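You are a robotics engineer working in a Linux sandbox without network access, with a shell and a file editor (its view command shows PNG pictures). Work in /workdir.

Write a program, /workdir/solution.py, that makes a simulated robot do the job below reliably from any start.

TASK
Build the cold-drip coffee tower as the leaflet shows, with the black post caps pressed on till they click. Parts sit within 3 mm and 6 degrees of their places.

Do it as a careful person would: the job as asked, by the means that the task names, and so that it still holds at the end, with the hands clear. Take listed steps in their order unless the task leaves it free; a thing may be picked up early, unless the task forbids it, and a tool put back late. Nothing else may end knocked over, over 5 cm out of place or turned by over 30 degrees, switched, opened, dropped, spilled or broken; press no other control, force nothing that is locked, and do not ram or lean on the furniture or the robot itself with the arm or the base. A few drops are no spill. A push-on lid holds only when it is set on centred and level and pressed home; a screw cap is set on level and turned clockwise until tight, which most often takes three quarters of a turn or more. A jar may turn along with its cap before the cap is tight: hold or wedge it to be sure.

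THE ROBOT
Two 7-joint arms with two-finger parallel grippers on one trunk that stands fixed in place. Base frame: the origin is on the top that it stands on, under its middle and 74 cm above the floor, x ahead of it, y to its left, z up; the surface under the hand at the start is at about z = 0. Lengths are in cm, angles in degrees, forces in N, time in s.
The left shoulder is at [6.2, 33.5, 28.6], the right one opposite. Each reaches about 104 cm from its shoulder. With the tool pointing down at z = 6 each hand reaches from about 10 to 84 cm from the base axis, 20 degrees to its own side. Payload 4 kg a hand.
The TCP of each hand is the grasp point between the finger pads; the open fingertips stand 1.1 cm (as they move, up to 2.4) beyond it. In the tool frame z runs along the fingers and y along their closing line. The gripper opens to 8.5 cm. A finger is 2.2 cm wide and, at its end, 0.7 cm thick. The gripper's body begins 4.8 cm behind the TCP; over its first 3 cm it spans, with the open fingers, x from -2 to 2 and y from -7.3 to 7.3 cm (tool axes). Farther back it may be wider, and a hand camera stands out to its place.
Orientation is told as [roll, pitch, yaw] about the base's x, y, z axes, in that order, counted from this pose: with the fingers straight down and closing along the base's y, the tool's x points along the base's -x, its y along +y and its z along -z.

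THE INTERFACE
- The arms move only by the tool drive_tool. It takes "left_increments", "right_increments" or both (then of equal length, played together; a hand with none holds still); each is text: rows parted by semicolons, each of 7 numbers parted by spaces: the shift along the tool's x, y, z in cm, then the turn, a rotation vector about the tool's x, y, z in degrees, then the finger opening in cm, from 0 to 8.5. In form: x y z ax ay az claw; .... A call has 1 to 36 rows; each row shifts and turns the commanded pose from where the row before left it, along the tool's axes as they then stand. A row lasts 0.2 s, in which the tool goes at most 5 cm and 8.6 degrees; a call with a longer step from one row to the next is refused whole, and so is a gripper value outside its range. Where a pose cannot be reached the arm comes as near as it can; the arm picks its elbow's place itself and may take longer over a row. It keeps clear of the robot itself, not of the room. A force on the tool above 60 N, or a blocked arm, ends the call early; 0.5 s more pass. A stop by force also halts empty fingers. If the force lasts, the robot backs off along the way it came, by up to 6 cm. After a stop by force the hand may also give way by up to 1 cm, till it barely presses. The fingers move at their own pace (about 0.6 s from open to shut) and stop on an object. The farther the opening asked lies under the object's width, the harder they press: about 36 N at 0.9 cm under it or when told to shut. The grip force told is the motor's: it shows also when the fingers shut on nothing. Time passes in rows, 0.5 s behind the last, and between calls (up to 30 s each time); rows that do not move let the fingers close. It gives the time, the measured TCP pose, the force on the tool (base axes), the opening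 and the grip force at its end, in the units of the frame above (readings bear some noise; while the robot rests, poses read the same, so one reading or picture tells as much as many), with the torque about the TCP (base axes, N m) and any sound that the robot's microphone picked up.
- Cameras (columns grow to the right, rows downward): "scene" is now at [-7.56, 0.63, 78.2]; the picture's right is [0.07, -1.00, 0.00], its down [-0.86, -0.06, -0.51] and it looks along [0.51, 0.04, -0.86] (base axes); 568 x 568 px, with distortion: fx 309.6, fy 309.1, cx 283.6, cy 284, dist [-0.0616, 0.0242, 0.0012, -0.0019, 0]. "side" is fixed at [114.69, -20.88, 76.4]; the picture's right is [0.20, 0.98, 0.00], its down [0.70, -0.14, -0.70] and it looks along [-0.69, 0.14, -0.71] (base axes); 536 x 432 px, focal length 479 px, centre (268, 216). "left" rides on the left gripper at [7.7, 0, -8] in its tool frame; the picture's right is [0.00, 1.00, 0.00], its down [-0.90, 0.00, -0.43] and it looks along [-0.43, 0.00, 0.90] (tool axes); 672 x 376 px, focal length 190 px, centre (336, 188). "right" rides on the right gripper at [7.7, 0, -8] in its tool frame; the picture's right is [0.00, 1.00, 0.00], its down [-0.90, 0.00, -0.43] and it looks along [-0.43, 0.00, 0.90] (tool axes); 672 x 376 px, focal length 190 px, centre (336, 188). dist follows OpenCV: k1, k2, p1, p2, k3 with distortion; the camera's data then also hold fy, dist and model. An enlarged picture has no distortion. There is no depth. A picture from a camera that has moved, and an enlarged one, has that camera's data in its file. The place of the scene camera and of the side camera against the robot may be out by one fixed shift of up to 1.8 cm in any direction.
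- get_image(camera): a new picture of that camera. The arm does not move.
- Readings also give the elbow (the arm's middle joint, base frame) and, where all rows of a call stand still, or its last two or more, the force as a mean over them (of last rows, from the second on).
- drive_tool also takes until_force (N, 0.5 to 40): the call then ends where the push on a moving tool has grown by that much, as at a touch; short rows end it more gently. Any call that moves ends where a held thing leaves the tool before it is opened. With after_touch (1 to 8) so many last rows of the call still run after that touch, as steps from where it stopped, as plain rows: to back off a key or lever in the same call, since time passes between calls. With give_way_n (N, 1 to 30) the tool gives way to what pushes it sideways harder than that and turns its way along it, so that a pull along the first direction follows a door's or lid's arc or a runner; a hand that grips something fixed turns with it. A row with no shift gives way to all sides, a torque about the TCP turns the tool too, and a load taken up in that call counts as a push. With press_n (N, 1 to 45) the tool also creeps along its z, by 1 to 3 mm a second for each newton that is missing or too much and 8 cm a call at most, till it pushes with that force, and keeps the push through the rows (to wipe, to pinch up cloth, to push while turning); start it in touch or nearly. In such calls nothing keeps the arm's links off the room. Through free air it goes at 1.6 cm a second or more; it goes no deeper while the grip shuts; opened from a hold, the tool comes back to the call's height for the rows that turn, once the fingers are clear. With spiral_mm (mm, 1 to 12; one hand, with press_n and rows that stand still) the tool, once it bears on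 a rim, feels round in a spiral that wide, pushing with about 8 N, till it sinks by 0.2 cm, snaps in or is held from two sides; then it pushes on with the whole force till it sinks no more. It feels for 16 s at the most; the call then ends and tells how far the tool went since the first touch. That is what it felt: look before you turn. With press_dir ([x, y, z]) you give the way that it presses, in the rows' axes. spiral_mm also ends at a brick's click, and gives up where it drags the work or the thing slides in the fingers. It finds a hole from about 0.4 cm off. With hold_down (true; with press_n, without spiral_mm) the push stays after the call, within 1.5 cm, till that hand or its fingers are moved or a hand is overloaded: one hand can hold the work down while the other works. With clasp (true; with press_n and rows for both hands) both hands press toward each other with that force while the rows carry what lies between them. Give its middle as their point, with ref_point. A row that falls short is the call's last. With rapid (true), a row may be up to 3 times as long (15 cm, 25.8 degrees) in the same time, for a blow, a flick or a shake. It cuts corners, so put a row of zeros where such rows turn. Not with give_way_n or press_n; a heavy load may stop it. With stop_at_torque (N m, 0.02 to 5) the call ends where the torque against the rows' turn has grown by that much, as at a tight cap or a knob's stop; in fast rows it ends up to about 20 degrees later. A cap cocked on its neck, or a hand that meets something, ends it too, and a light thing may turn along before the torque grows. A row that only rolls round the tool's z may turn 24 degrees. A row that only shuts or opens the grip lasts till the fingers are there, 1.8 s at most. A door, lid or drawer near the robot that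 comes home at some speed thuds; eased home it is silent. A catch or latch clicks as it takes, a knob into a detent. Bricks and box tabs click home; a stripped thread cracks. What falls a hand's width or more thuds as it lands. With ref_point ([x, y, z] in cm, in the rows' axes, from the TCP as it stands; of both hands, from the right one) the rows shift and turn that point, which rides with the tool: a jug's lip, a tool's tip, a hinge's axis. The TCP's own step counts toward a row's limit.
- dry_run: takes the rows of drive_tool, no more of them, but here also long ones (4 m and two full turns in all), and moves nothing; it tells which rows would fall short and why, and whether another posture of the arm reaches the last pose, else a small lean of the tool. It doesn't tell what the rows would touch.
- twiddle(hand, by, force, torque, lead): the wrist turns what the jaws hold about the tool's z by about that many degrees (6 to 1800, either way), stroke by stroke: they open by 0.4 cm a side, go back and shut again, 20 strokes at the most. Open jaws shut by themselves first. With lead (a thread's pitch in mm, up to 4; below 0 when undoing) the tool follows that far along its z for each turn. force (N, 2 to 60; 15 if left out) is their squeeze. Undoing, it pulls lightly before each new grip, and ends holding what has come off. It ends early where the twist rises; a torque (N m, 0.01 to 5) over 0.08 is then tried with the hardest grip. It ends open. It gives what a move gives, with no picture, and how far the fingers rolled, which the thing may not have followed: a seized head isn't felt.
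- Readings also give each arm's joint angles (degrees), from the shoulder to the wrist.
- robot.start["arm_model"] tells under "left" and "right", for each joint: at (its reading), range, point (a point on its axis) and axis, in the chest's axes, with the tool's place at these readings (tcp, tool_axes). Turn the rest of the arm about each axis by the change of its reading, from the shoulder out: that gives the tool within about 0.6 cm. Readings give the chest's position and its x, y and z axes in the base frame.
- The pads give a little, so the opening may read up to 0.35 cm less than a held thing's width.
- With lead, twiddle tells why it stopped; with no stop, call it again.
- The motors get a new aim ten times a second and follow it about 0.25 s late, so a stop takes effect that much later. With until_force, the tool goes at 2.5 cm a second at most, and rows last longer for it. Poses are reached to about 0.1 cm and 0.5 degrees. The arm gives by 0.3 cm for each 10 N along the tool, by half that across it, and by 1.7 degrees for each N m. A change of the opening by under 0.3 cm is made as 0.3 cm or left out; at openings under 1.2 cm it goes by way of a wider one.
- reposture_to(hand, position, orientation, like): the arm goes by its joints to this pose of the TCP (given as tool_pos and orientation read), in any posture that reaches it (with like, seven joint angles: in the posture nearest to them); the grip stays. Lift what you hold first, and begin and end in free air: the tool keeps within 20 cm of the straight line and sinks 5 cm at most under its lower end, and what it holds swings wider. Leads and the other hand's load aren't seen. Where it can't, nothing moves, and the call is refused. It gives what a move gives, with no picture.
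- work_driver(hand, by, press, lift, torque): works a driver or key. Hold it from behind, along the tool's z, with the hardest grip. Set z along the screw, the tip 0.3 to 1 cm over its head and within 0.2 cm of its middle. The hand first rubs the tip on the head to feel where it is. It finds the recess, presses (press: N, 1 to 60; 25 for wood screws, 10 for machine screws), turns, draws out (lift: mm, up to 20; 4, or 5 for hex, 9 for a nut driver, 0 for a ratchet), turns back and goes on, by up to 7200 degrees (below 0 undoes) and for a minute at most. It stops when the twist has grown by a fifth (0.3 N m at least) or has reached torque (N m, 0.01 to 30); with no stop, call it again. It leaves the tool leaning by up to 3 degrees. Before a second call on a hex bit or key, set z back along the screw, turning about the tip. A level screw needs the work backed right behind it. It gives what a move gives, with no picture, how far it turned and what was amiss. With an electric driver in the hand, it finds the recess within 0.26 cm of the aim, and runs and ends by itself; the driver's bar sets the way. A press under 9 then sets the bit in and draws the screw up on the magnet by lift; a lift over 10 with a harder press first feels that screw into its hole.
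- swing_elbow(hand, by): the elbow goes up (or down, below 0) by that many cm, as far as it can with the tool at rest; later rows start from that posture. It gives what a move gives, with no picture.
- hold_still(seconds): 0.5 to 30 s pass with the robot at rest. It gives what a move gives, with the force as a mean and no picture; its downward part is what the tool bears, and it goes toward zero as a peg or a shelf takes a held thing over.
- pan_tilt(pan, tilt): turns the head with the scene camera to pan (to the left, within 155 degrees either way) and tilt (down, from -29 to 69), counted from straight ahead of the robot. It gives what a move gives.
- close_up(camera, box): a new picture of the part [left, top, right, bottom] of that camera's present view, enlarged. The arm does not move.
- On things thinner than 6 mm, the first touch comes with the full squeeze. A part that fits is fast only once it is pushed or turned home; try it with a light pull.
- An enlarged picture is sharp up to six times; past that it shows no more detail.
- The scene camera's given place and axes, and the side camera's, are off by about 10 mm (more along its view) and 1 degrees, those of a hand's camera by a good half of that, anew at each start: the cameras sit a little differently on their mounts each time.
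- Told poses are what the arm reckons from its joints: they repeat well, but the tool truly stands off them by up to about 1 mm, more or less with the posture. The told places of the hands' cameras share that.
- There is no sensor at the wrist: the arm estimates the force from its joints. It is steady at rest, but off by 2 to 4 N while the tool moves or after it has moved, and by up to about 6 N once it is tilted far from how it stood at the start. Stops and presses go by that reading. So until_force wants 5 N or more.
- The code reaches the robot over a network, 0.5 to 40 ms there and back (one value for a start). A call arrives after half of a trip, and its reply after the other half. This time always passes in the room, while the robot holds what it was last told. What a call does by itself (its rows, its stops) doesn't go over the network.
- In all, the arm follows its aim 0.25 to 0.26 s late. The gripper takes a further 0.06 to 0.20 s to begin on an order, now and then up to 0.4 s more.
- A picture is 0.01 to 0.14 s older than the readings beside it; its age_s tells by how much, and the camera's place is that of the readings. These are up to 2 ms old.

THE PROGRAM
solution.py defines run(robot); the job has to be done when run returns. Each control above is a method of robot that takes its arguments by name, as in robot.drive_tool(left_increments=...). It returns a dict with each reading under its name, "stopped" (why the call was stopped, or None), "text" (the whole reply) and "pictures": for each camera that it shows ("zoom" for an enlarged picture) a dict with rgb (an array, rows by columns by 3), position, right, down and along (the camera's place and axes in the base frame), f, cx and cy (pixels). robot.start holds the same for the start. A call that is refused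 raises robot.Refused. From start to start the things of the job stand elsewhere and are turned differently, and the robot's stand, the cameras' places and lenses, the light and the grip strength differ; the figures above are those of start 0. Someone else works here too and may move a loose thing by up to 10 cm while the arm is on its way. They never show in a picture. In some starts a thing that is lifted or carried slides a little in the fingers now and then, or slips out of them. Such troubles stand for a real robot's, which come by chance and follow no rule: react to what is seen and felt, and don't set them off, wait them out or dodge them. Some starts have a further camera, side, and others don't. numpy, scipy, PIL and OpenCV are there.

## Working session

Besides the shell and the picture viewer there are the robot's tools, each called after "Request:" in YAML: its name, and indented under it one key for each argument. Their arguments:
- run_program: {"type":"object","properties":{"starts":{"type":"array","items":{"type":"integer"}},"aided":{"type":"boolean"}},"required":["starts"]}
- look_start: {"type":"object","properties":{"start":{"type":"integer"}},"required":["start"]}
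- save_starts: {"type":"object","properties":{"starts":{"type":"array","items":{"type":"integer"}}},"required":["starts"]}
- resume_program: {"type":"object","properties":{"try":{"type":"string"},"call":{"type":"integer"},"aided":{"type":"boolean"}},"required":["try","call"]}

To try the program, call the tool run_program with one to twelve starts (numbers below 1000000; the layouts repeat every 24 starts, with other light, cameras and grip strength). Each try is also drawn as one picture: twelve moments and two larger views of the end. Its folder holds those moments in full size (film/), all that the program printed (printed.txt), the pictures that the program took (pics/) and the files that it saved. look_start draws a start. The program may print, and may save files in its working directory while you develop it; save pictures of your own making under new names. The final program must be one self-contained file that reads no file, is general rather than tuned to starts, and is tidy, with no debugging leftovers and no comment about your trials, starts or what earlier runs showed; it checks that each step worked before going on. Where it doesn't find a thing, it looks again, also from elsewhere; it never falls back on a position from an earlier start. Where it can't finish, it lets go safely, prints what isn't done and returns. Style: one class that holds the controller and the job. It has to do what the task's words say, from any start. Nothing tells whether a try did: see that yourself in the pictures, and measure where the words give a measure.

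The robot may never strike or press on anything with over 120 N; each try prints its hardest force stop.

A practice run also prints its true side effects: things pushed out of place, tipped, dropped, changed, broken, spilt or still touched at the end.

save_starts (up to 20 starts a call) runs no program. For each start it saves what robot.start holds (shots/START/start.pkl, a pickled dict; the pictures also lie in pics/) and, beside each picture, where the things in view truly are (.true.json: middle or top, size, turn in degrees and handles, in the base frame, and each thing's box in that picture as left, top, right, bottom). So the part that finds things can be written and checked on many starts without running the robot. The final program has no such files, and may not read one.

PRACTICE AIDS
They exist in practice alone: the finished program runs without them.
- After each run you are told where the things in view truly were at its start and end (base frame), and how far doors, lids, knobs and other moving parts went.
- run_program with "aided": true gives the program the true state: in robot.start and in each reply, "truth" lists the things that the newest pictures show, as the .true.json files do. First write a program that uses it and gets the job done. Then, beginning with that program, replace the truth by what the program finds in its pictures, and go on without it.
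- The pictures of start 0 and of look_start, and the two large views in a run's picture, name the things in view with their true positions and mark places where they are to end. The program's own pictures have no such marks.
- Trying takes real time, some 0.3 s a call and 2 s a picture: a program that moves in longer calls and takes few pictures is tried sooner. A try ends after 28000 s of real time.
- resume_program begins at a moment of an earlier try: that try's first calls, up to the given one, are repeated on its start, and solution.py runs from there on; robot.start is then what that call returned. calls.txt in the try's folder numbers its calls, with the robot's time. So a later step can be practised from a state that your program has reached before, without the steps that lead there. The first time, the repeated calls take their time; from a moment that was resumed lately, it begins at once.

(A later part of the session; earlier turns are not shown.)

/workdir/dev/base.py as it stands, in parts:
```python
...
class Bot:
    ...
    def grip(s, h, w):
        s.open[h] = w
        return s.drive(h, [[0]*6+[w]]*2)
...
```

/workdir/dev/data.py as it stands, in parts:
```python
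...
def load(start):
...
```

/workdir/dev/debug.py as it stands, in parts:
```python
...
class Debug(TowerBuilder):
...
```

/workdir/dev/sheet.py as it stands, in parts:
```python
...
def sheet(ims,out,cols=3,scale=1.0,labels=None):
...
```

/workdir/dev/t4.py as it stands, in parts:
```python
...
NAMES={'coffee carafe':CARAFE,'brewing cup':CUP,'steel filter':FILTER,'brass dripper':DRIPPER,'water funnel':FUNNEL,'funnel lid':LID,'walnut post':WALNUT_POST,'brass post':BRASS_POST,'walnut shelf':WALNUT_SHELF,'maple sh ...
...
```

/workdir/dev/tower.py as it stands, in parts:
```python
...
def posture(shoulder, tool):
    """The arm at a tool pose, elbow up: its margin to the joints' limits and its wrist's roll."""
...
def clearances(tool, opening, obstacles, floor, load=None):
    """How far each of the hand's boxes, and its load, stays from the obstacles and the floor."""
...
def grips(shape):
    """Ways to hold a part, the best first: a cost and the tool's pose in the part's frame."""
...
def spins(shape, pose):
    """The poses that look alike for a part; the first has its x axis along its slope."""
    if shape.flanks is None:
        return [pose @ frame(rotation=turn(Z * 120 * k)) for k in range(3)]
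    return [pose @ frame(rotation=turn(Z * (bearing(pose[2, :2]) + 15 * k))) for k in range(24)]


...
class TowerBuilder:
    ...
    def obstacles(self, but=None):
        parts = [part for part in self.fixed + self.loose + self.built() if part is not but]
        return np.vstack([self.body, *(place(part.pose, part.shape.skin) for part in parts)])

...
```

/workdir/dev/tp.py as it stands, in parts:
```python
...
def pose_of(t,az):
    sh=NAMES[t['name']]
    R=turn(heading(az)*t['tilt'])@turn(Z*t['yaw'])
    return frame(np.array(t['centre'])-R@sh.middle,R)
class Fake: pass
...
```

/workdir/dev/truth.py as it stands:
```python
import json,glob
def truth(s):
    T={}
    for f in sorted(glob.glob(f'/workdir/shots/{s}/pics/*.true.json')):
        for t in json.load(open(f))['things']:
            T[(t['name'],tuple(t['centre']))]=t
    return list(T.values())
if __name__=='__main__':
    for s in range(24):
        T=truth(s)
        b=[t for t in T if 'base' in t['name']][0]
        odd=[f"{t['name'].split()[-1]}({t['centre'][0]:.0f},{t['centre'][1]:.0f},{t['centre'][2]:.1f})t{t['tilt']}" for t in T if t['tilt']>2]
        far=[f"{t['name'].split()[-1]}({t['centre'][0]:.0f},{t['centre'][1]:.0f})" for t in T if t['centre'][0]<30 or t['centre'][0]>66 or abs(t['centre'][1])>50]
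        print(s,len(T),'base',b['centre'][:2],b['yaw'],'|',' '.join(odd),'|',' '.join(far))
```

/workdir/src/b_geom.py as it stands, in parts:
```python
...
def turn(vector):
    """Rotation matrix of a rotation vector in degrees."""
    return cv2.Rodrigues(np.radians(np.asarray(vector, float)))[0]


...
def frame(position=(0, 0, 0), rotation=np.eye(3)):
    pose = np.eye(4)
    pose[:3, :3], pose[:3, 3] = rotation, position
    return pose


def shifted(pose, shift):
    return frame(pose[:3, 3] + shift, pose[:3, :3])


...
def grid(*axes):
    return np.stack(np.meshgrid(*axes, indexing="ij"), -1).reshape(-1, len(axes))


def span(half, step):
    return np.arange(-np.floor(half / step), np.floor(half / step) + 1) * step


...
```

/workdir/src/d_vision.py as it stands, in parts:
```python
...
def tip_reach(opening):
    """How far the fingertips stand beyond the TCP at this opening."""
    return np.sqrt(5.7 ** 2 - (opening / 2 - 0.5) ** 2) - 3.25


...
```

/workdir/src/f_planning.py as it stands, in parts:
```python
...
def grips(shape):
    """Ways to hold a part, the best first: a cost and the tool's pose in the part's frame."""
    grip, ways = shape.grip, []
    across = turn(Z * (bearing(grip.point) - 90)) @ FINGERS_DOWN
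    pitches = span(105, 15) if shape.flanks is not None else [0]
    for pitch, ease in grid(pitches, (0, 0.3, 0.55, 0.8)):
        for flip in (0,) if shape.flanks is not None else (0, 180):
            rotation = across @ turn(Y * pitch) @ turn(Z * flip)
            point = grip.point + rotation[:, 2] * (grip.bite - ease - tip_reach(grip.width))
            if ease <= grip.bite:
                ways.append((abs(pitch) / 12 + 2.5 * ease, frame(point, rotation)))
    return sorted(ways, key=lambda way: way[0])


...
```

```bash
cd /workdir; wc -l src/*.py; cd dev; cat > tp2.py <<'EOF'
import sys; sys.argv=sys.argv[:1]
from tp import *
st=pickle.load(open('/workdir/shots/0/start.pkl','rb')); r=Fake(); r.start=st
b=Debug(r); T=truth(0)
b.loose=[Record(shape=NAMES[t['name']],pose=pose_of(t,0)) for t in T if 'base' not in t['name'] and t['name'] in NAMES and t['name']!='walnut post']
b.base.pose=pose_of([t for t in T if 'base' in t['name']][0],0); b.fixed=[b.base]
h=b.hands[1]; print(h.shoulder)
p=[p for p in b.loose if p.shape is WALNUT_SHELF][0]
for c,g in grips(p.shape)[:2]:
    for sp in spins(p.shape,p.pose):
        t=sp@g
        w=t[:3,3]-HAND_LENGTH*t[:3,2]-h.shoulder
        print(c,t[:3,3].round(1),round(np.linalg.norm(w),1),np.round(posture(h.shoulder,t),1),np.round(posture(h.shoulder,shifted(t,5*Z)),1),clearances(t,3.7,b.obstacles(but=p),1.2).round(2))
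print([ (t['name'],t['yaw']) for t in T if 'shelf' in t['name']])
print(st['arm_model']['right'])
EOF
python3 tp2.py
```

```text
   15 src/a_head.py
  101 src/b_geom.py
  176 src/c_shapes.py
  182 src/d_vision.py
  137 src/e_search.py
  159 src/f_planning.py
  556 src/g_job.py
 1326 total
[  6.   -33.    28.58]
0.0 [ 73.5 -24.8   4.6] 68.3 [16.6 81.9] [13.8 81.9] [0.06 0.   3.54 6.43 9.2  4.32]
0.0 [ 78.2 -26.1   4.6] 72.8 [-1  0] [-1  0] [1.14 1.74 3.57 6.49 9.44 8.18]
0.0 [ 76.9 -21.4   4.6] 72.2 [   1.2 -155.7] [-1  0] [1.14 1.74 3.76 6.55 9.43 7.63]
0.0 [ 73.5 -24.8   4.6] 68.3 [ 16.6 -98.1] [ 13.8 -98.1] [0.06 0.   3.54 6.43 9.2  7.63]
0.0 [ 78.2 -26.1   4.6] 72.8 [-1  0] [-1  0] [1.14 1.74 3.57 6.49 9.44 6.81]
0.0 [ 76.9 -21.4   4.6] 72.2 [ 1.2 24.3] [-1  0] [1.14 1.74 3.76 6.55 9.43 9.27]
[('walnut shelf', 135.0), ('maple shelf', -165.0)]
{'at': [35.84, 33.52, 66.88, 89.94, -31.35, 77.43, -145.44], 'range': [[-175.0, 175.0], [-126.0, 126.0], [-175.0, 175.0], [2.0, 145.0], [-175.0, 175.0], [-117.0, 117.0], [-175.0, 175.0]], 'point': [[6.0, -33.0, -12.83], [6.31, -33.44, 0.0], [16.11, -27.15, 17.54], [25.77, -19.86, 34.76], [42.79, -30.91, 29.93], [51.32, -36.76, 27.65], [51.35, -36.76, 10.9]], 'axis': [[0.0, 0.0, 1.0], [-0.5855, 0.8107, 0.0], [-0.4476, -0.3233, -0.8337], [0.3917, 0.7673, -0.5078], [-0.8043, 0.5536, 0.216], [0.567, 0.8237, 0.0002], [-0.0015, 0.0008, 1.0]], 'slides': [False, False, False, False, False, False, False], 'tcp': [51.37, -36.77, -3.3], 'tool_axes': [[-1.0, -0.0003, -0.0015], [-0.0003, 1.0, -0.0008], [0.0015, -0.0008, -1.0]]}
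```

```bash
cd /workdir; python3 - <<'EOF'
def sub(f,a,b,n=1):
    s=open(f).read(); assert s.count(a)>=1,(f,a); open(f,'w').write(s.replace(a,b,n))
sub('src/f_planning.py','''    pitches = span(105, 15) if shape.flanks is not None else [0]
    for pitch, ease in grid(pitches, (0, 0.3, 0.55, 0.8)):
        for flip in (0,) if shape.flanks is not None else (0, 180):
            rotation = across @ turn(Y * pitch) @ turn(Z * flip)
            point = grip.point + rotation[:, 2] * (grip.bite - ease - tip_reach(grip.width))
            if ease <= grip.bite:
                ways.append((abs(pitch) / 12 + 2.5 * ease, frame(point, rotation)))
''','''    pitches, flips, per_degree = (span(15, 5), (0, 180), 0.4) if shape.folds else (span(105, 15), (0,), 0.08)
    for pitch, flip, ease in grid(pitches, flips, (0, 0.3, 0.55, 0.8)):
        rotation = across @ turn(Y * pitch) @ turn(Z * flip)
        point = grip.point + rotation[:, 2] * (grip.bite - ease - tip_reach(grip.width))
        if ease <= grip.bite:
            ways.append((per_degree * abs(pitch) + 2.5 * ease, frame(point, rotation)))
''')
EOF
cd dev; python3 tp.py 0; python3 -c "import debug"
```

```text
0 0 shelf r 4 5/5
```

Request:
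run_program:
  starts: [3,17]
  aided: true

```text
start 3: the program ran to its end; ended at 1424 s after 1216 calls; force stops 0; side effects: none; picture: runs/013_start3/film.png
truly, at the start (base frame, cm): coffee tower base middle [43.7, -1.7, 1.3], turned 84.0 degrees; walnut post middle [45.1, -45.7, 7.8], turned 92.0 degrees; brass post middle [38.5, -43.3, 6.6], turned 92.0 degrees; walnut post middle [44.9, -40.2, 7.8], turned 92.0 degrees; brass post middle [38.3, -37.8, 6.6], turned 92.0 degrees; walnut post middle [44.7, -34.7, 7.8], turned 92.0 degrees; brass post middle [38.1, -32.3, 6.6], turned 92.0 degrees; walnut shelf middle [57.3, -40.2, 2.5], turned 92.0 degrees; maple shelf middle [54.2, -29.9, 2.5], turned 152.0 degrees; coffee carafe middle [52.5, 14.5, 5.2], turned 0.0 degrees; brewing cup middle [48.0, 25.7, 5.0], turned 89.0 degrees; steel filter middle [39.0, 28.0, 4.8], turned 144.0 degrees; brass dripper middle [37.3, 15.1, 3.2], turned -179.0 degrees; water funnel middle [51.1, 41.5, 4.4], turned -95.0 degrees; funnel lid middle [61.5, 17.8, 2.8], turned 77.0 degrees; post cap middle [45.0, -28.7, 2.3], turned 2.0 degrees
truly, at the end (base frame, cm): coffee tower base middle [43.7, -1.7, 1.3], turned 84.0 degrees; walnut post middle [37.2, -0.9, 7.5], turned -173.0 degrees; brass post middle [46.4, -7.7, 18.7], turned 143.0 degrees; walnut post middle [46.4, -7.7, 7.5], turned -156.0 degrees; brass post middle [47.7, 3.6, 18.7], turned -158.0 degrees; walnut post middle [47.7, 3.6, 7.5], turned 145.0 degrees; brass post middle [37.2, -1.0, 18.7], turned 129.0 degrees; walnut shelf middle [42.1, -1.5, 12.2], turned 84.0 degrees; maple shelf middle [44.5, -3.2, 23.2], turned -156.0 degrees; coffee carafe middle [43.8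, -1.7, 6.2], turned -30.0 degrees; brewing cup middle [43.9, -1.7, 14.9], turned 52.0 degrees; steel filter middle [43.9, -1.8, 16.7], turned 112.0 degrees; brass dripper middle [37.3, 15.1, 3.2], turned -179.0 degrees; water funnel middle [51.1, 41.5, 4.4], turned -95.0 degrees; funnel lid middle [61.5, 17.8, 2.8], turned 77.0 degrees; post cap middle [37.2, -1.0, 24.8], turned 48.0 degrees
Setback at the post cap: the right hand fell short
Setback at the post cap: the right hand fell short
Setback at the post cap: the right hand fell short
Setback at the brass post: the fingers did not close on the brass post
Setback at the brass post: the fingers did not close on the brass post
Setback at the brass post: the fingers did not close on the brass post
Setback at the brass post: the fingers did not close on the brass post
Setback at the brass post: the fingers did not close on the brass post
Setback at the brass post: the left hand fell short
Setback at the brass post: the fingers did not close on the brass post
Setback at the brass post: the fingers did not close on the brass post
Setback at the brass post: the left hand fell short
Setback at the brass post: the fingers did not close on the brass post
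Not built in: brass post, brass post, brass post, post cap, post cap, brass dripper, water funnel, funnel lid
built 9 real 2311 s

start 17: the program ran to its end; ended at 1212 s after 1077 calls; force stops 0; side effects: drip cap2 on the floor; picture: runs/013_start17/film.png
truly, at the start (base frame, cm): coffee tower base middle [42.2, -2.7, 1.3], turned 96.0 degrees; walnut post middle [44.5, -46.0, 7.8], turned 90.0 degrees; brass post middle [38.0, -43.3, 6.6], turned 90.0 degrees; walnut post middle [44.5, -40.5, 7.8], turned 90.0 degrees; brass post middle [38.0, -37.8, 6.6], turned 90.0 degrees; walnut post middle [44.5, -35.0, 7.8], turned 90.0 degrees; brass post middle [38.0, -32.3, 6.6], turned 90.0 degrees; walnut shelf middle [56.8, -40.9, 2.5], turned 90.0 degrees; maple shelf middle [54.2, -30.5, 2.5], turned 150.0 degrees; coffee carafe middle [43.4, 14.0, 5.2], turned -155.0 degrees; brewing cup middle [47.0, 25.5, 5.0], turned 90.0 degrees; steel filter middle [53.8, 16.0, 4.8], turned 74.0 degrees; brass dripper middle [58.5, 25.0, 3.5], turned 90.0 degrees; water funnel middle [54.5, 42.8, 4.4], turned 86.0 degrees; funnel lid middle [37.5, 36.3, 2.8], turned -4.0 degrees; post cap middle [45.0, -29.0, 2.3], turned 0.0 degrees
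truly, at the end (base frame, cm): coffee tower base middle [42.3, -2.7, 1.3], turned 96.0 degrees; walnut post middle [35.7, -3.3, 7.5], turned -163.0 degrees; brass post middle [46.3, -7.9, 18.7], turned 136.0 degrees; walnut post middle [46.2, -8.0, 7.5], turned 144.0 degrees; brass post middle [45.0, 3.5, 18.7], turned -164.0 degrees; walnut post middle [45.0, 3.4, 7.5], turned 142.0 degrees; brass post middle [35.8, -3.3, 18.7], turned 127.0 degrees; walnut shelf middle [40.7, -2.8, 12.2], turned 96.0 degrees; maple shelf middle [43.3, -3.9, 23.2], turned -144.0 degrees; coffee carafe middle [42.3, -2.7, 6.2], turned -171.0 degrees; brewing cup middle [42.4, -2.7, 14.9], turned 49.0 degrees; steel filter middle [42.4, -2.8, 16.7], turned 45.0 degrees; brass dripper middle [58.5, 25.0, 3.5], turned 90.0 degrees; water funnel middle [54.5, 42.8, 4.4], turned 86.0 degrees; funnel lid middle [37.5, 36.3, 2.8], turned -4.0 degrees; post cap middle [35.8, -3.3, 24.8], turned 31.0 degrees
Setback at the post cap: the right hand fell short
Setback at the post cap: the right hand fell short
Setback at the post cap: the post cap does not sit in its place
Setback at the post cap: the post cap has been moved
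Setback at the post cap: the post cap has gone from its place
Setback at the post cap: the post cap has gone from its place
Setback at the post cap: the post cap has been moved
Setback at the post cap: the post cap has gone from its place
Setback at the post cap: the post cap has gone from its place
Setback at the post cap: no post cap is in sight and reach
Not built in: post cap, brass dripper, water funnel, funnel lid
built 13 real 2040 s
```

```bash
cd /workdir; awk '/^maple shelf/{f=1} f' runs/013_start3/log.txt | grep -v '^   \(coffee\|walnut\|brewing\|steel\|carafe\|water\|funnel\|brass dr\)' | cut -c1-200 | head -120
```

```text
maple shelf, right hand, t 512.6
   maple shelf [ 55.01 -28.42   2.58] tilt 0.5 0.82 cost 0.1 lean 1/0
   confirm 0.80 [ 0.05 -0.02  0.01]
   confirm 0.82 [ 0.06 -0.01 -0.  ]
   grip 2.55 42.5 [-2.4, 1.9, 0.3]
   held 0.79 w 2.55 foot [ 0.01 -0.12  0.01] turn [0.6 0.6 0.1]
   bearer brass post [47.67  3.63 18.69] tilt 0.1 0.64 moved [ 0.04 -0.01 -0.01]
   bearer brass post [37.17 -0.95 18.7 ] tilt 0.3 0.67 moved [ 0.    0.02 -0.02]
   bearer brass post [46.33 -7.78 18.67] tilt 0.1 0.55 moved [0.   0.   0.01]
   held 0.71 w 2.55 foot [ 0.02 -0.03  0.02] turn [ 0.1 -0.3  0.1]
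   held 0.78 w 2.55 foot [ 0.03 -0.02  0.04] turn [-0.1 -0.1 -0.1]
   miss [-0.    0.01  0.  ] [ 0.4 -0.2 -0.1]
   touch at -0.07 [-1.6, 0.6, 0.7]
   pressed to -0.10 [-3.5, -0.9, 13.9]
   check 0.69 [ 0.04  0.04 -0.06] tilt 0.5
@call 403 troubled False real 801
post cap, right hand, t 547.1
   post cap [ 44.81 -23.68   2.29] tilt 0.4 0.67 cost 0.4 lean 0/0
   confirm 0.59 [ 0.01 -0.01 -0.01]
   confirm 0.56 [-0.02 -0.    0.  ]
   grip 1.75 42.6 [-1.0, -1.2, -0.1]
   held 0.43 w 1.75 foot [-0.05 -0.04  0.06] turn [ 0. -1.  0.]
   bearer maple shelf [43.78 -1.65 23.26] tilt 0.2 0.77 moved [ 0.01  0.01 -0.01]
   held 0.51 w 1.75 foot [ 0.03 -0.02  0.05] turn [ 0.   4.6 -0. ]
   held 0.52 w 1.75 foot [-0.02 -0.01  0.03] turn [-0.  -0.4  0. ]
   miss [-0.02  0.11  0.  ] [ 0.2 -0.2 -0.2]
   miss [-0.06  0.01  0.  ] [ 0.2 -0.2 -0.2]
   touch at 0.03 [-2.3, 0.7, 2.8]
   SOUND heard: snap ['heard']
   pressed to -0.10 [-3.2, 0.6, 15.1]
   crown at 0.08
   25 N: 0.05 False [-2.1, 0.1, 24.6]
   35 N: 0.03 False [-2.2, 0.3, 35.3]
   45 N: 0.00 False [-2.6, -0.3, 45.2]
   45 N: 0.00 False [-2.6, -0.3, 45.0]
SETBACK the right hand fell short 598.1
@call 437 troubled True real 936
base base [43.71 -1.63  1.26] tilt 0.2 0.33 old 0.28
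stock 
   maple shelf [43.75 -1.68 23.22] tilt 0.3 0.97 
   post cap [47.66  3.62 24.77] tilt 0.3 0.96 
   brass post [46.37 -7.73 18.66] tilt 0.2 0.73 
   brass post [37.21 -0.91 18.68] tilt 0.2 0.67 
   post cap [ 39.36 -26.39   2.26] tilt 1.2 0.66 
   post cap [ 44.94 -28.69   2.25] tilt 1.7 0.65 
   brass post [47.68  3.64 18.71] tilt 0.2 0.62 
@call 497 troubled False real 1016
post cap, right hand, t 628.0
   post cap [ 45.01 -28.66   2.24] tilt 0.7 0.64 cost 0.4 lean 1/0
   confirm 0.62 [-0.02 -0.01  0.01]
   confirm 0.55 [-0.02 -0.03  0.01]
   grip 1.79 42.9 [-1.7, 2.4, 2.2]
   held 0.48 w 1.79 foot [ 0.02 -0.03  0.14] turn [ 0.   3.5 -0. ]
   bearer maple shelf [43.71 -1.67 23.3 ] tilt 0.4 0.65 moved [-0.04  0.01  0.08]
   held 0.52 w 1.79 foot [-0.   -0.01  0.09] turn [-0.   3.7  0. ]
   held 0.56 w 1.79 foot [-0.02  0.    0.09] turn [-0. -1.  0.]
   miss [-0.13 -0.03 -0.  ] [ 0.3 -0.3  0.2]
   miss [-0.   -0.06  0.  ] [ 0.3 -0.3  0.2]
   miss [-0.01  0.06  0.  ] [ 0.3 -0.3  0.3]
   touch at -0.15 [-2.3, -0.1, 6.5]
   SOUND heard: snap ['heard']
   pressed to -0.25 [-3.2, -0.5, 14.4]
   crown at 0.14
   25 N: 0.12 False [-4.1, -1.9, 24.3]
   35 N: 0.12 False [-3.5, -0.1, 33.7]
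   45 N: 0.08 False [-4.0, -1.4, 44.3]
   45 N: 0.07 False [-3.3, -1.7, 46.3]
SETBACK the right hand fell short 705.2
@call 533 troubled True real 1168
base base [43.72 -1.62  1.26] tilt 0.1 0.29 old 0.27
stock 
   post cap [47.73  3.68 24.81] tilt 0.3 0.98 
   post cap [37.21 -0.88 24.76] tilt 0.6 0.95 
   maple shelf [43.81 -1.66 23.22] tilt 0.5 0.90 
   brass post [46.4  -7.71 18.68] tilt 0.1 0.72 
   post cap [ 39.34 -26.39   2.27] tilt 1.3 0.62 
   brass post [47.72  3.68 18.73] tilt 0.5 0.58 
   brass post [37.21 -0.85 18.72] tilt 0.3 0.57 
@call 593 troubled False real 1246
post cap, right hand, t 734.6
   post cap [ 39.42 -26.36   2.27] tilt 0.8 0.61 cost 0.9 lean 1/0
   confirm 0.59 [-0.03 -0.01  0.01]
   confirm 0.55 [-0.01 -0.02 -0.01]
   grip 1.79 42.4 [-2.4, 0.8, 1.7]
   held 0.51 w 1.79 foot [-0.02 -0.01  0.05] turn [ 0.  -0.7  0. ]
   bearer maple shelf [43.77 -1.68 23.22] tilt 0.4 0.63 moved [-0.04 -0.02 -0.  ]
   held 0.53 w 1.79 foot [-0.1  -0.02  0.26] turn [ 0.   5.7 -0. ]
   held 0.51 w 1.79 foot [ 0.05 -0.02  0.04] turn [-0.   4.8  0. ]
   miss [-0.04 -0.01 -0.  ] [-0.2 -0.1  0.2]
   touch at -0.11 [-3.0, 0.7, 8.8]
   pressed to -0.12 [-2.2, 0.2, 14.0]
   crown at 0.25
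   SOUND heard: snap ['heard']
   25 N: 0.12 False [-2.4, -0.2, 24.8]
   35 N: 0.06 False [-2.4, 0.0, 35.4]
   45 N: 0.08 False [-3.3, -0.4, 45.0]
   45 N: 0.08 False [-3.6, -0.7, 44.9]
SETBACK the right hand fell short 813.0
@call 626 troubled True real 1408
base base [43.72 -1.6   1.27] tilt 0.2 0.33 old 0.27
stock 
   maple shelf [43.78 -1.62 23.19] tilt 0.3 0.46 
   brass post [41.14  4.62 18.62] tilt 0.7 0.44 
   post cap [39.65 -6.99 24.75] tilt 0.5 0.43 
   post cap [40.79  4.43 24.61] tilt 0.5 0.41 
   brass post [39.6  -6.79 18.74] tilt 0.8 0.41 
   post cap [47.97 34.63  2.59] tilt 87.4 0.40 
   brass post [68.66 45.93  0.67] tilt 90.0 0.39 
@call 686 troubled False real 1487
brass post, left hand, t 841.8
   brass post [68.93 44.07  1.37] tilt 90.5 0.62 cost 12.9 lean 15/75
   confirm 0.56 [-0.   -0.01 -0.02]
   confirm 0.47 [ 0.03  0.03 -0.08]
   grip 0.0 34.7 [1.0, 1.0, 0.0]
SETBACK the fingers did not close on the brass post 885.1
@call 697 troubled True real 1530
base base [43.7  -1.64  1.27] tilt 0.1 0.33 old 0.32
stock 
   maple shelf [43.76 -1.67 23.17] tilt 0.7 0.46 
   post cap [40.82  4.48 24.6 ] tilt 0.6 0.44 
```

View /workdir/runs/013_start3/film.png

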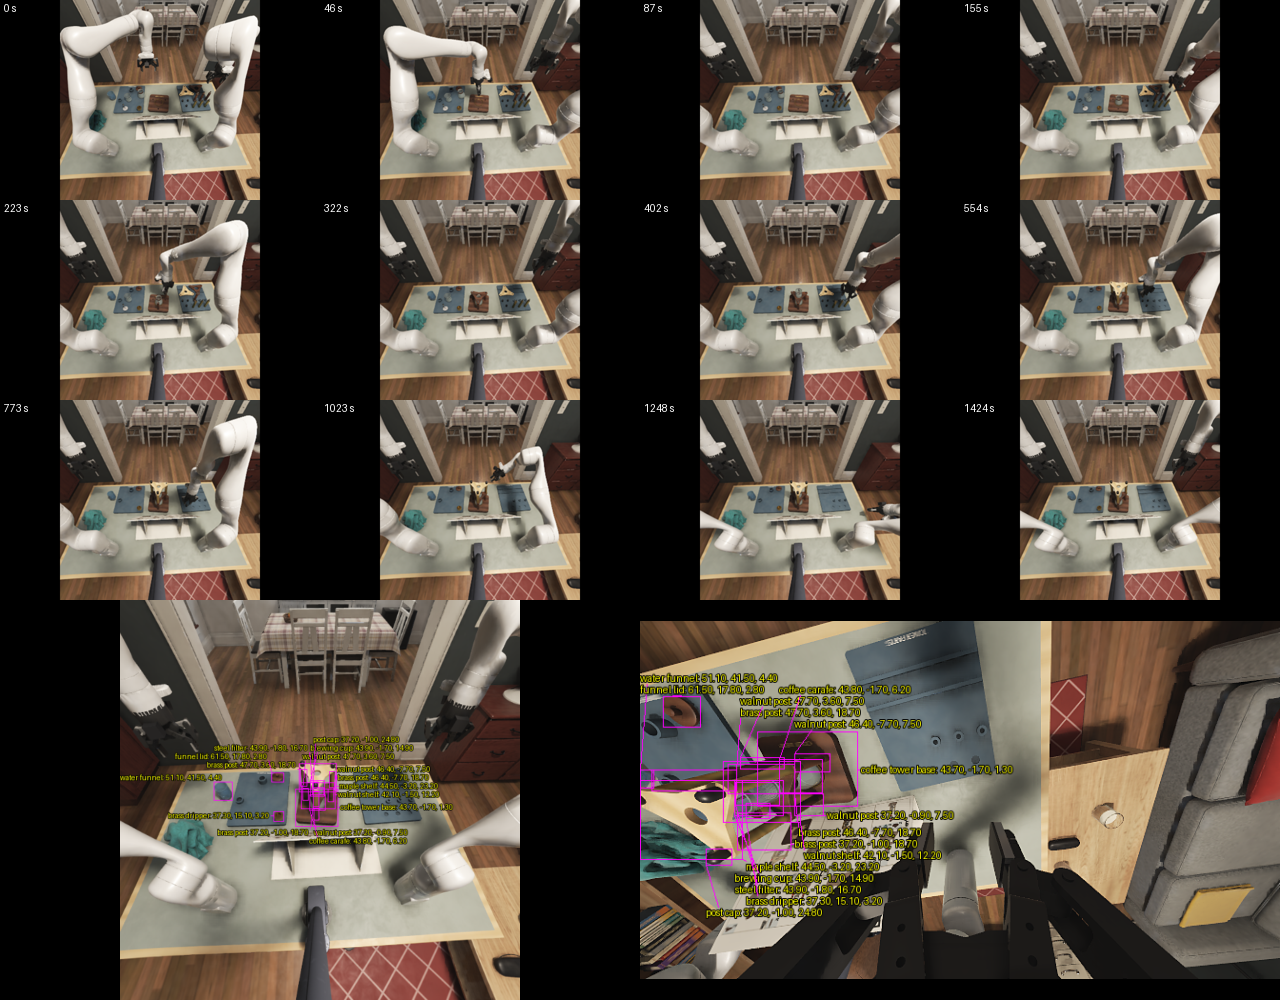

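```bash
cd /workdir; sed -n 430,438p runs/013_start3/calls.txt; awk '/^post cap/{f=1} f' runs/013_start17/log.txt | grep -v '^   \(coffee\|walnut\|brewing\|steel\|carafe\|water\|funnel\|brass\|maple\)' | cut -c1-160 | head -100; grep held runs/013_start17/log.txt | head -40 | awk '{printf "%s; ", $0}' | sed 's/  */ /g; s/held//g; s/foot//g; s/turn//g'
```

```text
430 585.1 s drive_tool
431 587.6 s drive_tool
432 589.7 s drive_tool
433 591.8 s drive_tool
434 593.9 s drive_tool
435 596.0 s drive_tool
436 597.1 s drive_tool
437 598.1 s drive_tool
438 599.0 s drive_tool
post cap, right hand, t 540.4
   post cap [ 45.09 -23.94   2.3 ] tilt 0.2 0.66 cost 0.3 lean 0/0
   confirm 0.55 [-0.01  0.02 -0.01]
   confirm 0.53 [-0.   -0.01 -0.  ]
   grip 1.82 27.8 [-0.5, -0.5, 1.2]
   held 0.50 w 1.82 foot [-0.05  0.02  0.03] turn [-0.  -0.9 -0. ]
   bearer maple shelf [42.44 -2.54 23.26] tilt 0.3 0.75 moved [ 0.01 -0.02  0.01]
   held 0.54 w 1.82 foot [0.   0.03 0.01] turn [-0.  0. -0.]
   held 0.53 w 1.82 foot [ 0.02 -0.01  0.01] turn [0. 0. 0.]
   miss [0.08 0.03 0.  ] [-0.2  0.   0.1]
   miss [0.08 0.02 0.  ] [-0.2  0.   0.1]
   miss [-0.03  0.03  0.  ] [-0.2  0.   0.1]
   touch at 0.09 [-0.4, -0.8, 0.1]
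   pressed to 0.02 [0.3, -3.3, 15.2]
   crown at 0.03
   SOUND heard: snap ['heard']
   25 N: -0.12 False [-3.2, -3.3, 25.0]
   35 N: -0.16 False [-2.6, -2.1, 34.2]
   45 N: -0.16 False [-2.2, -1.1, 46.0]
   45 N: -0.15 False [-1.8, -1.1, 45.2]
SETBACK the right hand fell short 592.8
@call 439 troubled True real 901
base base [42.35 -2.86  1.37] tilt 0.9 0.28 old 0.26
stock 
   post cap [45.03  3.46 24.84] tilt 0.5 0.94 
   post cap [ 39.66 -26.47   2.22] tilt 1.1 0.70 
   post cap [ 45.15 -28.96   2.22] tilt 0.7 0.69 
@call 499 troubled False real 983
post cap, right hand, t 623.0
   post cap [ 45.1  -28.95   2.27] tilt 0.5 0.61 cost 0.4 lean 1/0
   confirm 0.62 [-0.02 -0.    0.01]
   confirm 0.57 [-0.02  0.01  0.01]
   grip 1.75 27.3 [-1.0, -0.5, 0.4]
   held 0.51 w 1.75 foot [-0.08 -0.01  0.01] turn [ 0.  -1.1  0. ]
   bearer maple shelf [42.36 -2.54 23.28] tilt 0.3 0.65 moved [-0.03  0.11 -0.  ]
   held 0.53 w 1.75 foot [-0.04  0.01  0.04] turn [-0.   4.1  0. ]
   held 0.54 w 1.75 foot [-0.01  0.    0.03] turn [-0.  -0.3  0. ]
   miss [0.06 0.07 0.  ] [-0.2 -0.1 -0.1]
   miss [-0.04  0.    0.  ] [-0.2 -0.1 -0.1]
   touch at 0.04 [-0.9, 0.0, 1.4]
   pressed to -0.08 [-2.4, -0.8, 14.0]
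   crown at 0.10
   SOUND heard: snap ['heard']
   25 N: -0.05 False [-4.1, 0.4, 24.7]
   35 N: -0.07 False [-3.8, -0.8, 35.7]
   45 N: -0.07 False [-4.5, -2.9, 44.7]
   45 N: -0.07 False [-3.6, -2.8, 44.7]
SETBACK the right hand fell short 700.0
@call 533 troubled True real 1135
base base [42.36 -2.8   1.38] tilt 0.9 0.26 old 0.25
stock 
   post cap [45.01  3.26 24.91] tilt 0.3 0.93 
   post cap [35.87 -3.14 24.75] tilt 0.6 0.81 
   post cap [ 39.64 -26.46   2.21] tilt 0.2 0.70 
@call 593 troubled False real 1213
post cap, right hand, t 729.2
   post cap [ 39.58 -26.46   2.29] tilt 0.5 0.60 cost 1.1 lean 0/0
   confirm 0.58 [-0.01  0.02 -0.01]
   confirm 0.55 [-0.   -0.   -0.01]
   grip 1.75 27.9 [-1.0, 0.4, 0.3]
   held 0.51 w 1.75 foot [-0.01 -0.02  0.34] turn [ 0.  11.6 -0. ]
   bearer maple shelf [42.4  -2.56 23.26] tilt 0.2 0.63 moved [-0.01  0.03 -0.03]
   held 0.54 w 1.75 foot [ 0.01  0.01 -0.03] turn [-0.   0.1  0. ]
   held 0.53 w 1.75 foot [-0.03 -0.   -0.01] turn [ 0.  -0.2 -0. ]
   miss [ 0.01 -0.06  0.  ] [-0.  -0.4  0.1]
   touch at 0.39 [-0.4, 0.5, 0.9]
   pressed to -0.03 [0.4, 2.5, 14.7]
   SOUND heard: thud ['heard']
   SOUND heard: thud, thud ['heard']
   crown at -0.81
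   25 N: -1.26 False [-2.8, -2.0, 24.4]
   35 N: -1.28 False [-2.9, -1.2, 35.4]
   45 N: -1.27 False [-2.1, -2.7, 45.5]
   45 N: -1.29 False [-1.9, -2.6, 45.5]
   check 0.19 [ 0.1   0.13 -0.03] tilt 0.3
SETBACK the post cap does not sit in its place 807.9
@call 629 troubled True real 1382
base base [42.36 -2.72  1.43] tilt 0.2 0.26 old 0.24
stock 
   post cap [35.83 -3.22 24.77] tilt 0.8 0.98 
   post cap [45.08  3.4  24.91] tilt 0.3 0.72 
   post cap [ 38.32 -43.24   1.94] tilt 5.3 0.44 
@call 689 troubled False real 1456
post cap, right hand, t 833.5
   post cap [ 38.13 -43.32   1.58] tilt 14.4 0.41 cost 0.6 lean 14/0
   confirm 0.07 [-0.01 -0.01  0.01]
SETBACK the post cap has been moved 867.9
@call 695 troubled True real 1488
base base [42.35 -2.74  1.5 ] tilt 0.7 0.24 old 0.24
stock 
   post cap [35.81 -3.26 24.81] tilt 0.8 0.96 
   post cap [45.07  3.44 24.9 ] tilt 0.6 0.90 
   post cap [ 38.13 -37.99   0.73] tilt 150.2 0.47 
@call 755 troubled False real 1561
post cap, right hand, t 894.8
SETBACK the post cap has gone from its place 929.0
@call 759 troubled True real 1592
base base [42.4  -2.66  1.49] tilt 0.8 0.27 old 0.25
stock 
   post cap [45.03  3.28 24.91] tilt 0.4 0.92 
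  0.64 w 4.49  [0.02 0.06 0.09]  [ 0.5 -0.2 0. ];  0.61 w 4.49  [ 0.03 -0.07 -0.02]  [0. 0.1 0. ];  0.59 w 4.49  [-0.04 0.02 0.01]  [-0. -0. 0.];  0.63 w 2.01  [ 0.13 -0.03 0.01]  [-0.5 0.5 0. ];  0.66 w 2.01  [ 0.05 0.12 -0.04]  [ 0.2 0.1 -0. ];  0.62 w 2.01  [ 0.01 -0.03 0.01]  [-0. -0.1 0. ];  0.63 w 2.01  [ 0.08 -0.08 0.19]  [0. 0. 0.];  0.64 w 2.01  [0.06 0. 0.03]  [ 0.1 0.2 -0. ];  0.62 w 2.01  [-0. 0.01 0. ]  [ 0.1 -0.1 -0. ];  0.63 w 2.01  [-0.04 0.01 -0.05]  [-0.4 0.1 0. ];  0.63 w 2.01  [0.01 0.04 0.01]  [ 0. 0. -0.];  0.62 w 2.01  [-0.02 0.02 0.01]  [ 0. -0.1 -0. ];  0.74 w 1.75  [ 0.15 -0. 0.1 ]  [0.3 0.3 0.1];  0.76 w 1.75  [ 0.01 0.02 -0.02]  [0.3 0.2 0.3];  0.79 w 1.75  [-0.01 -0.02 0.02]  [-0.1 -0.1 -0.2];  0.55 w 5.51  [-0.05 0.11 -0.03]  [ 0.2 0.1 -0. ];  0.52 w 5.51  [ 0. -0.08 0.01]  [ 0.1 -0.1 0. ];  0.50 w 5.51  [ 0.02 -0.02 0.03]  [0. 0.1 0. ];  0.65 w 1.29  [-0.07 0.09 0.03]  [ 0.2 0.6 -0. ];  0.67 w 1.29  [-0.01 -0.06 0.08]  [ 0.1 0.6 -0. ];  0.68 w 1.29  [ 0.04 0.02 -0.06]  [ 0.1 -0.7 -0. ];  0.66 w 2.01  [ 0.09 -0.07 -0.11]  [-0.4 -0.3 -0. ];  0.73 w 2.01  [ 0.05 0.13 -0.02]  [ 0. -0.1 0. ];  0.73 w 2.01  [ 0.03 0.02 -0.02]  [-0. -0. -0.];  0.69 w 1.95  [-0.04 0.01 -0.18]  [-0.4 -0.4 -0. ];  0.74 w 1.95  [ 0.02 0.04 -0.07]  [ 0. -0.3 0. ];  0.72 w 1.95  [-0.01 -0. -0.04]  [ 0.1 -0.2 0. ];  0.71 w 1.91  [-0.03 -0.1 -0.11]  [ 0.2 -0.7 0. ];  0.71 w 1.91  [ 0.08 0.06 -0.03]  [0.1 0. 0. ];  0.73 w 1.91  [-0. 0.02 -0.03]  [-0.2 -0.2 -0. ];  0.84 w 2.57  [ 0.09 -0.15 0. ]  [ 0.2 0.1 -0.3];  0.75 w 2.57  [-0.01 0.07 -0. ]  [ 0.1 -0.2 0.1];  0.80 w 2.57  [ 0. -0.04 -0.03]  [-0.1 -0. 0. ];  0.50 w 1.82  [-0.05 0.02 0.03]  [-0. -0.9 -0. ];  0.54 w 1.82  [0. 0.03 0.01]  [-0. 0. -0.];  0.53 w 1.82  [ 0.02 -0.01 0.01]  [0. 0. 0.];  0.51 w 1.75  [-0.08 -0.01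 0.01]  [ 0. -1.1 0. ];  0.53 w 1.75  [-0.04 0.01 0.04]  [-0. 4.1 0. ];  0.54 w 1.75  [-0.01 0. 0.03]  [-0. -0.3 0. ];  0.51 w 1.75  [-0.01 -0.02 0.34]  [ 0. 11.6 -0. ]; 
```

```bash
cd /workdir; ls runs/013_start17/dbg | grep -n postcap | sed -n 1,32p | tr '\n' ' '; cat dev/sheet.py; python3 - <<'EOF'
import sys,glob,cv2
sys.path.insert(0,'/workdir/dev')
from sheet import sheet
fs=sorted(glob.glob('/workdir/runs/013_start17/dbg/*held_postcap*'))
fs=[fs[0],fs[3],fs[4],fs[6],fs[7],fs[8]]
sheet([cv2.imread(f)[...,::-1] for f in fs],'/workdir/pics/m1.png',2,0.9)
EOF
```

```text
122:122_pick_postcap.jpg 123:123_pick_postcap.jpg 124:124_confirm_postcap.jpg 125:125_confirm_postcap.jpg 126:126_held_postcap.jpg 129:129_held_postcap.jpg 130:130_held_postcap.jpg 131:131_pick_postcap.jpg 132:132_pick_postcap.jpg 133:133_confirm_postcap.jpg 134:134_confirm_postcap.jpg 135:135_held_postcap.jpg 138:138_held_postcap.jpg 139:139_held_postcap.jpg 140:140_pick_postcap.jpg 141:141_pick_postcap.jpg 142:142_confirm_postcap.jpg 143:143_confirm_postcap.jpg 144:144_held_postcap.jpg 147:147_held_postcap.jpg 148:148_held_postcap.jpg 149:149_check_postcap.jpg 150:150_check_postcap.jpg 151:151_pick_postcap.jpg 152:152_pick_postcap.jpg 153:153_confirm_postcap.jpg 154:154_pick_postcap.jpg 155:155_pick_postcap.jpg 156:156_confirm_postcap.jpg import sys,pickle
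from PIL import Image, ImageDraw
def sheet(ims,out,cols=3,scale=1.0,labels=None):
    ims=[Image.fromarray(i) if not isinstance(i,Image.Image) else i for i in ims]
    w=int(max(i.width for i in ims)*scale);h=int(max(i.height for i in ims)*scale)
    rows=(len(ims)+cols-1)//cols
    W=Image.new('RGB',(w*cols,h*rows))
    for k,i in enumerate(ims):
        W.paste(i.resize((int(i.width*scale),int(i.height*scale)),Image.LANCZOS),((k%cols)*w,(k//cols)*h))
        if labels: ImageDraw.Draw(W).text(((k%cols)*w+3,(k//cols)*h+3),str(labels[k]),fill=(255,255,0))
    W.save(out)
if __name__=='__main__':
    L=pickle.load(open(sys.argv[1],'rb'))
    idx=eval(sys.argv[4]) if len(sys.argv)>4 else range(len(L))
    idx=list(idx)
    sheet([L[i]['rgb'] for i in idx],'/workdir/pics/m1.png',int(sys.argv[2]),float(sys.argv[3]),[f"{i} {L[i].get('tag','')}" for i in idx])
```

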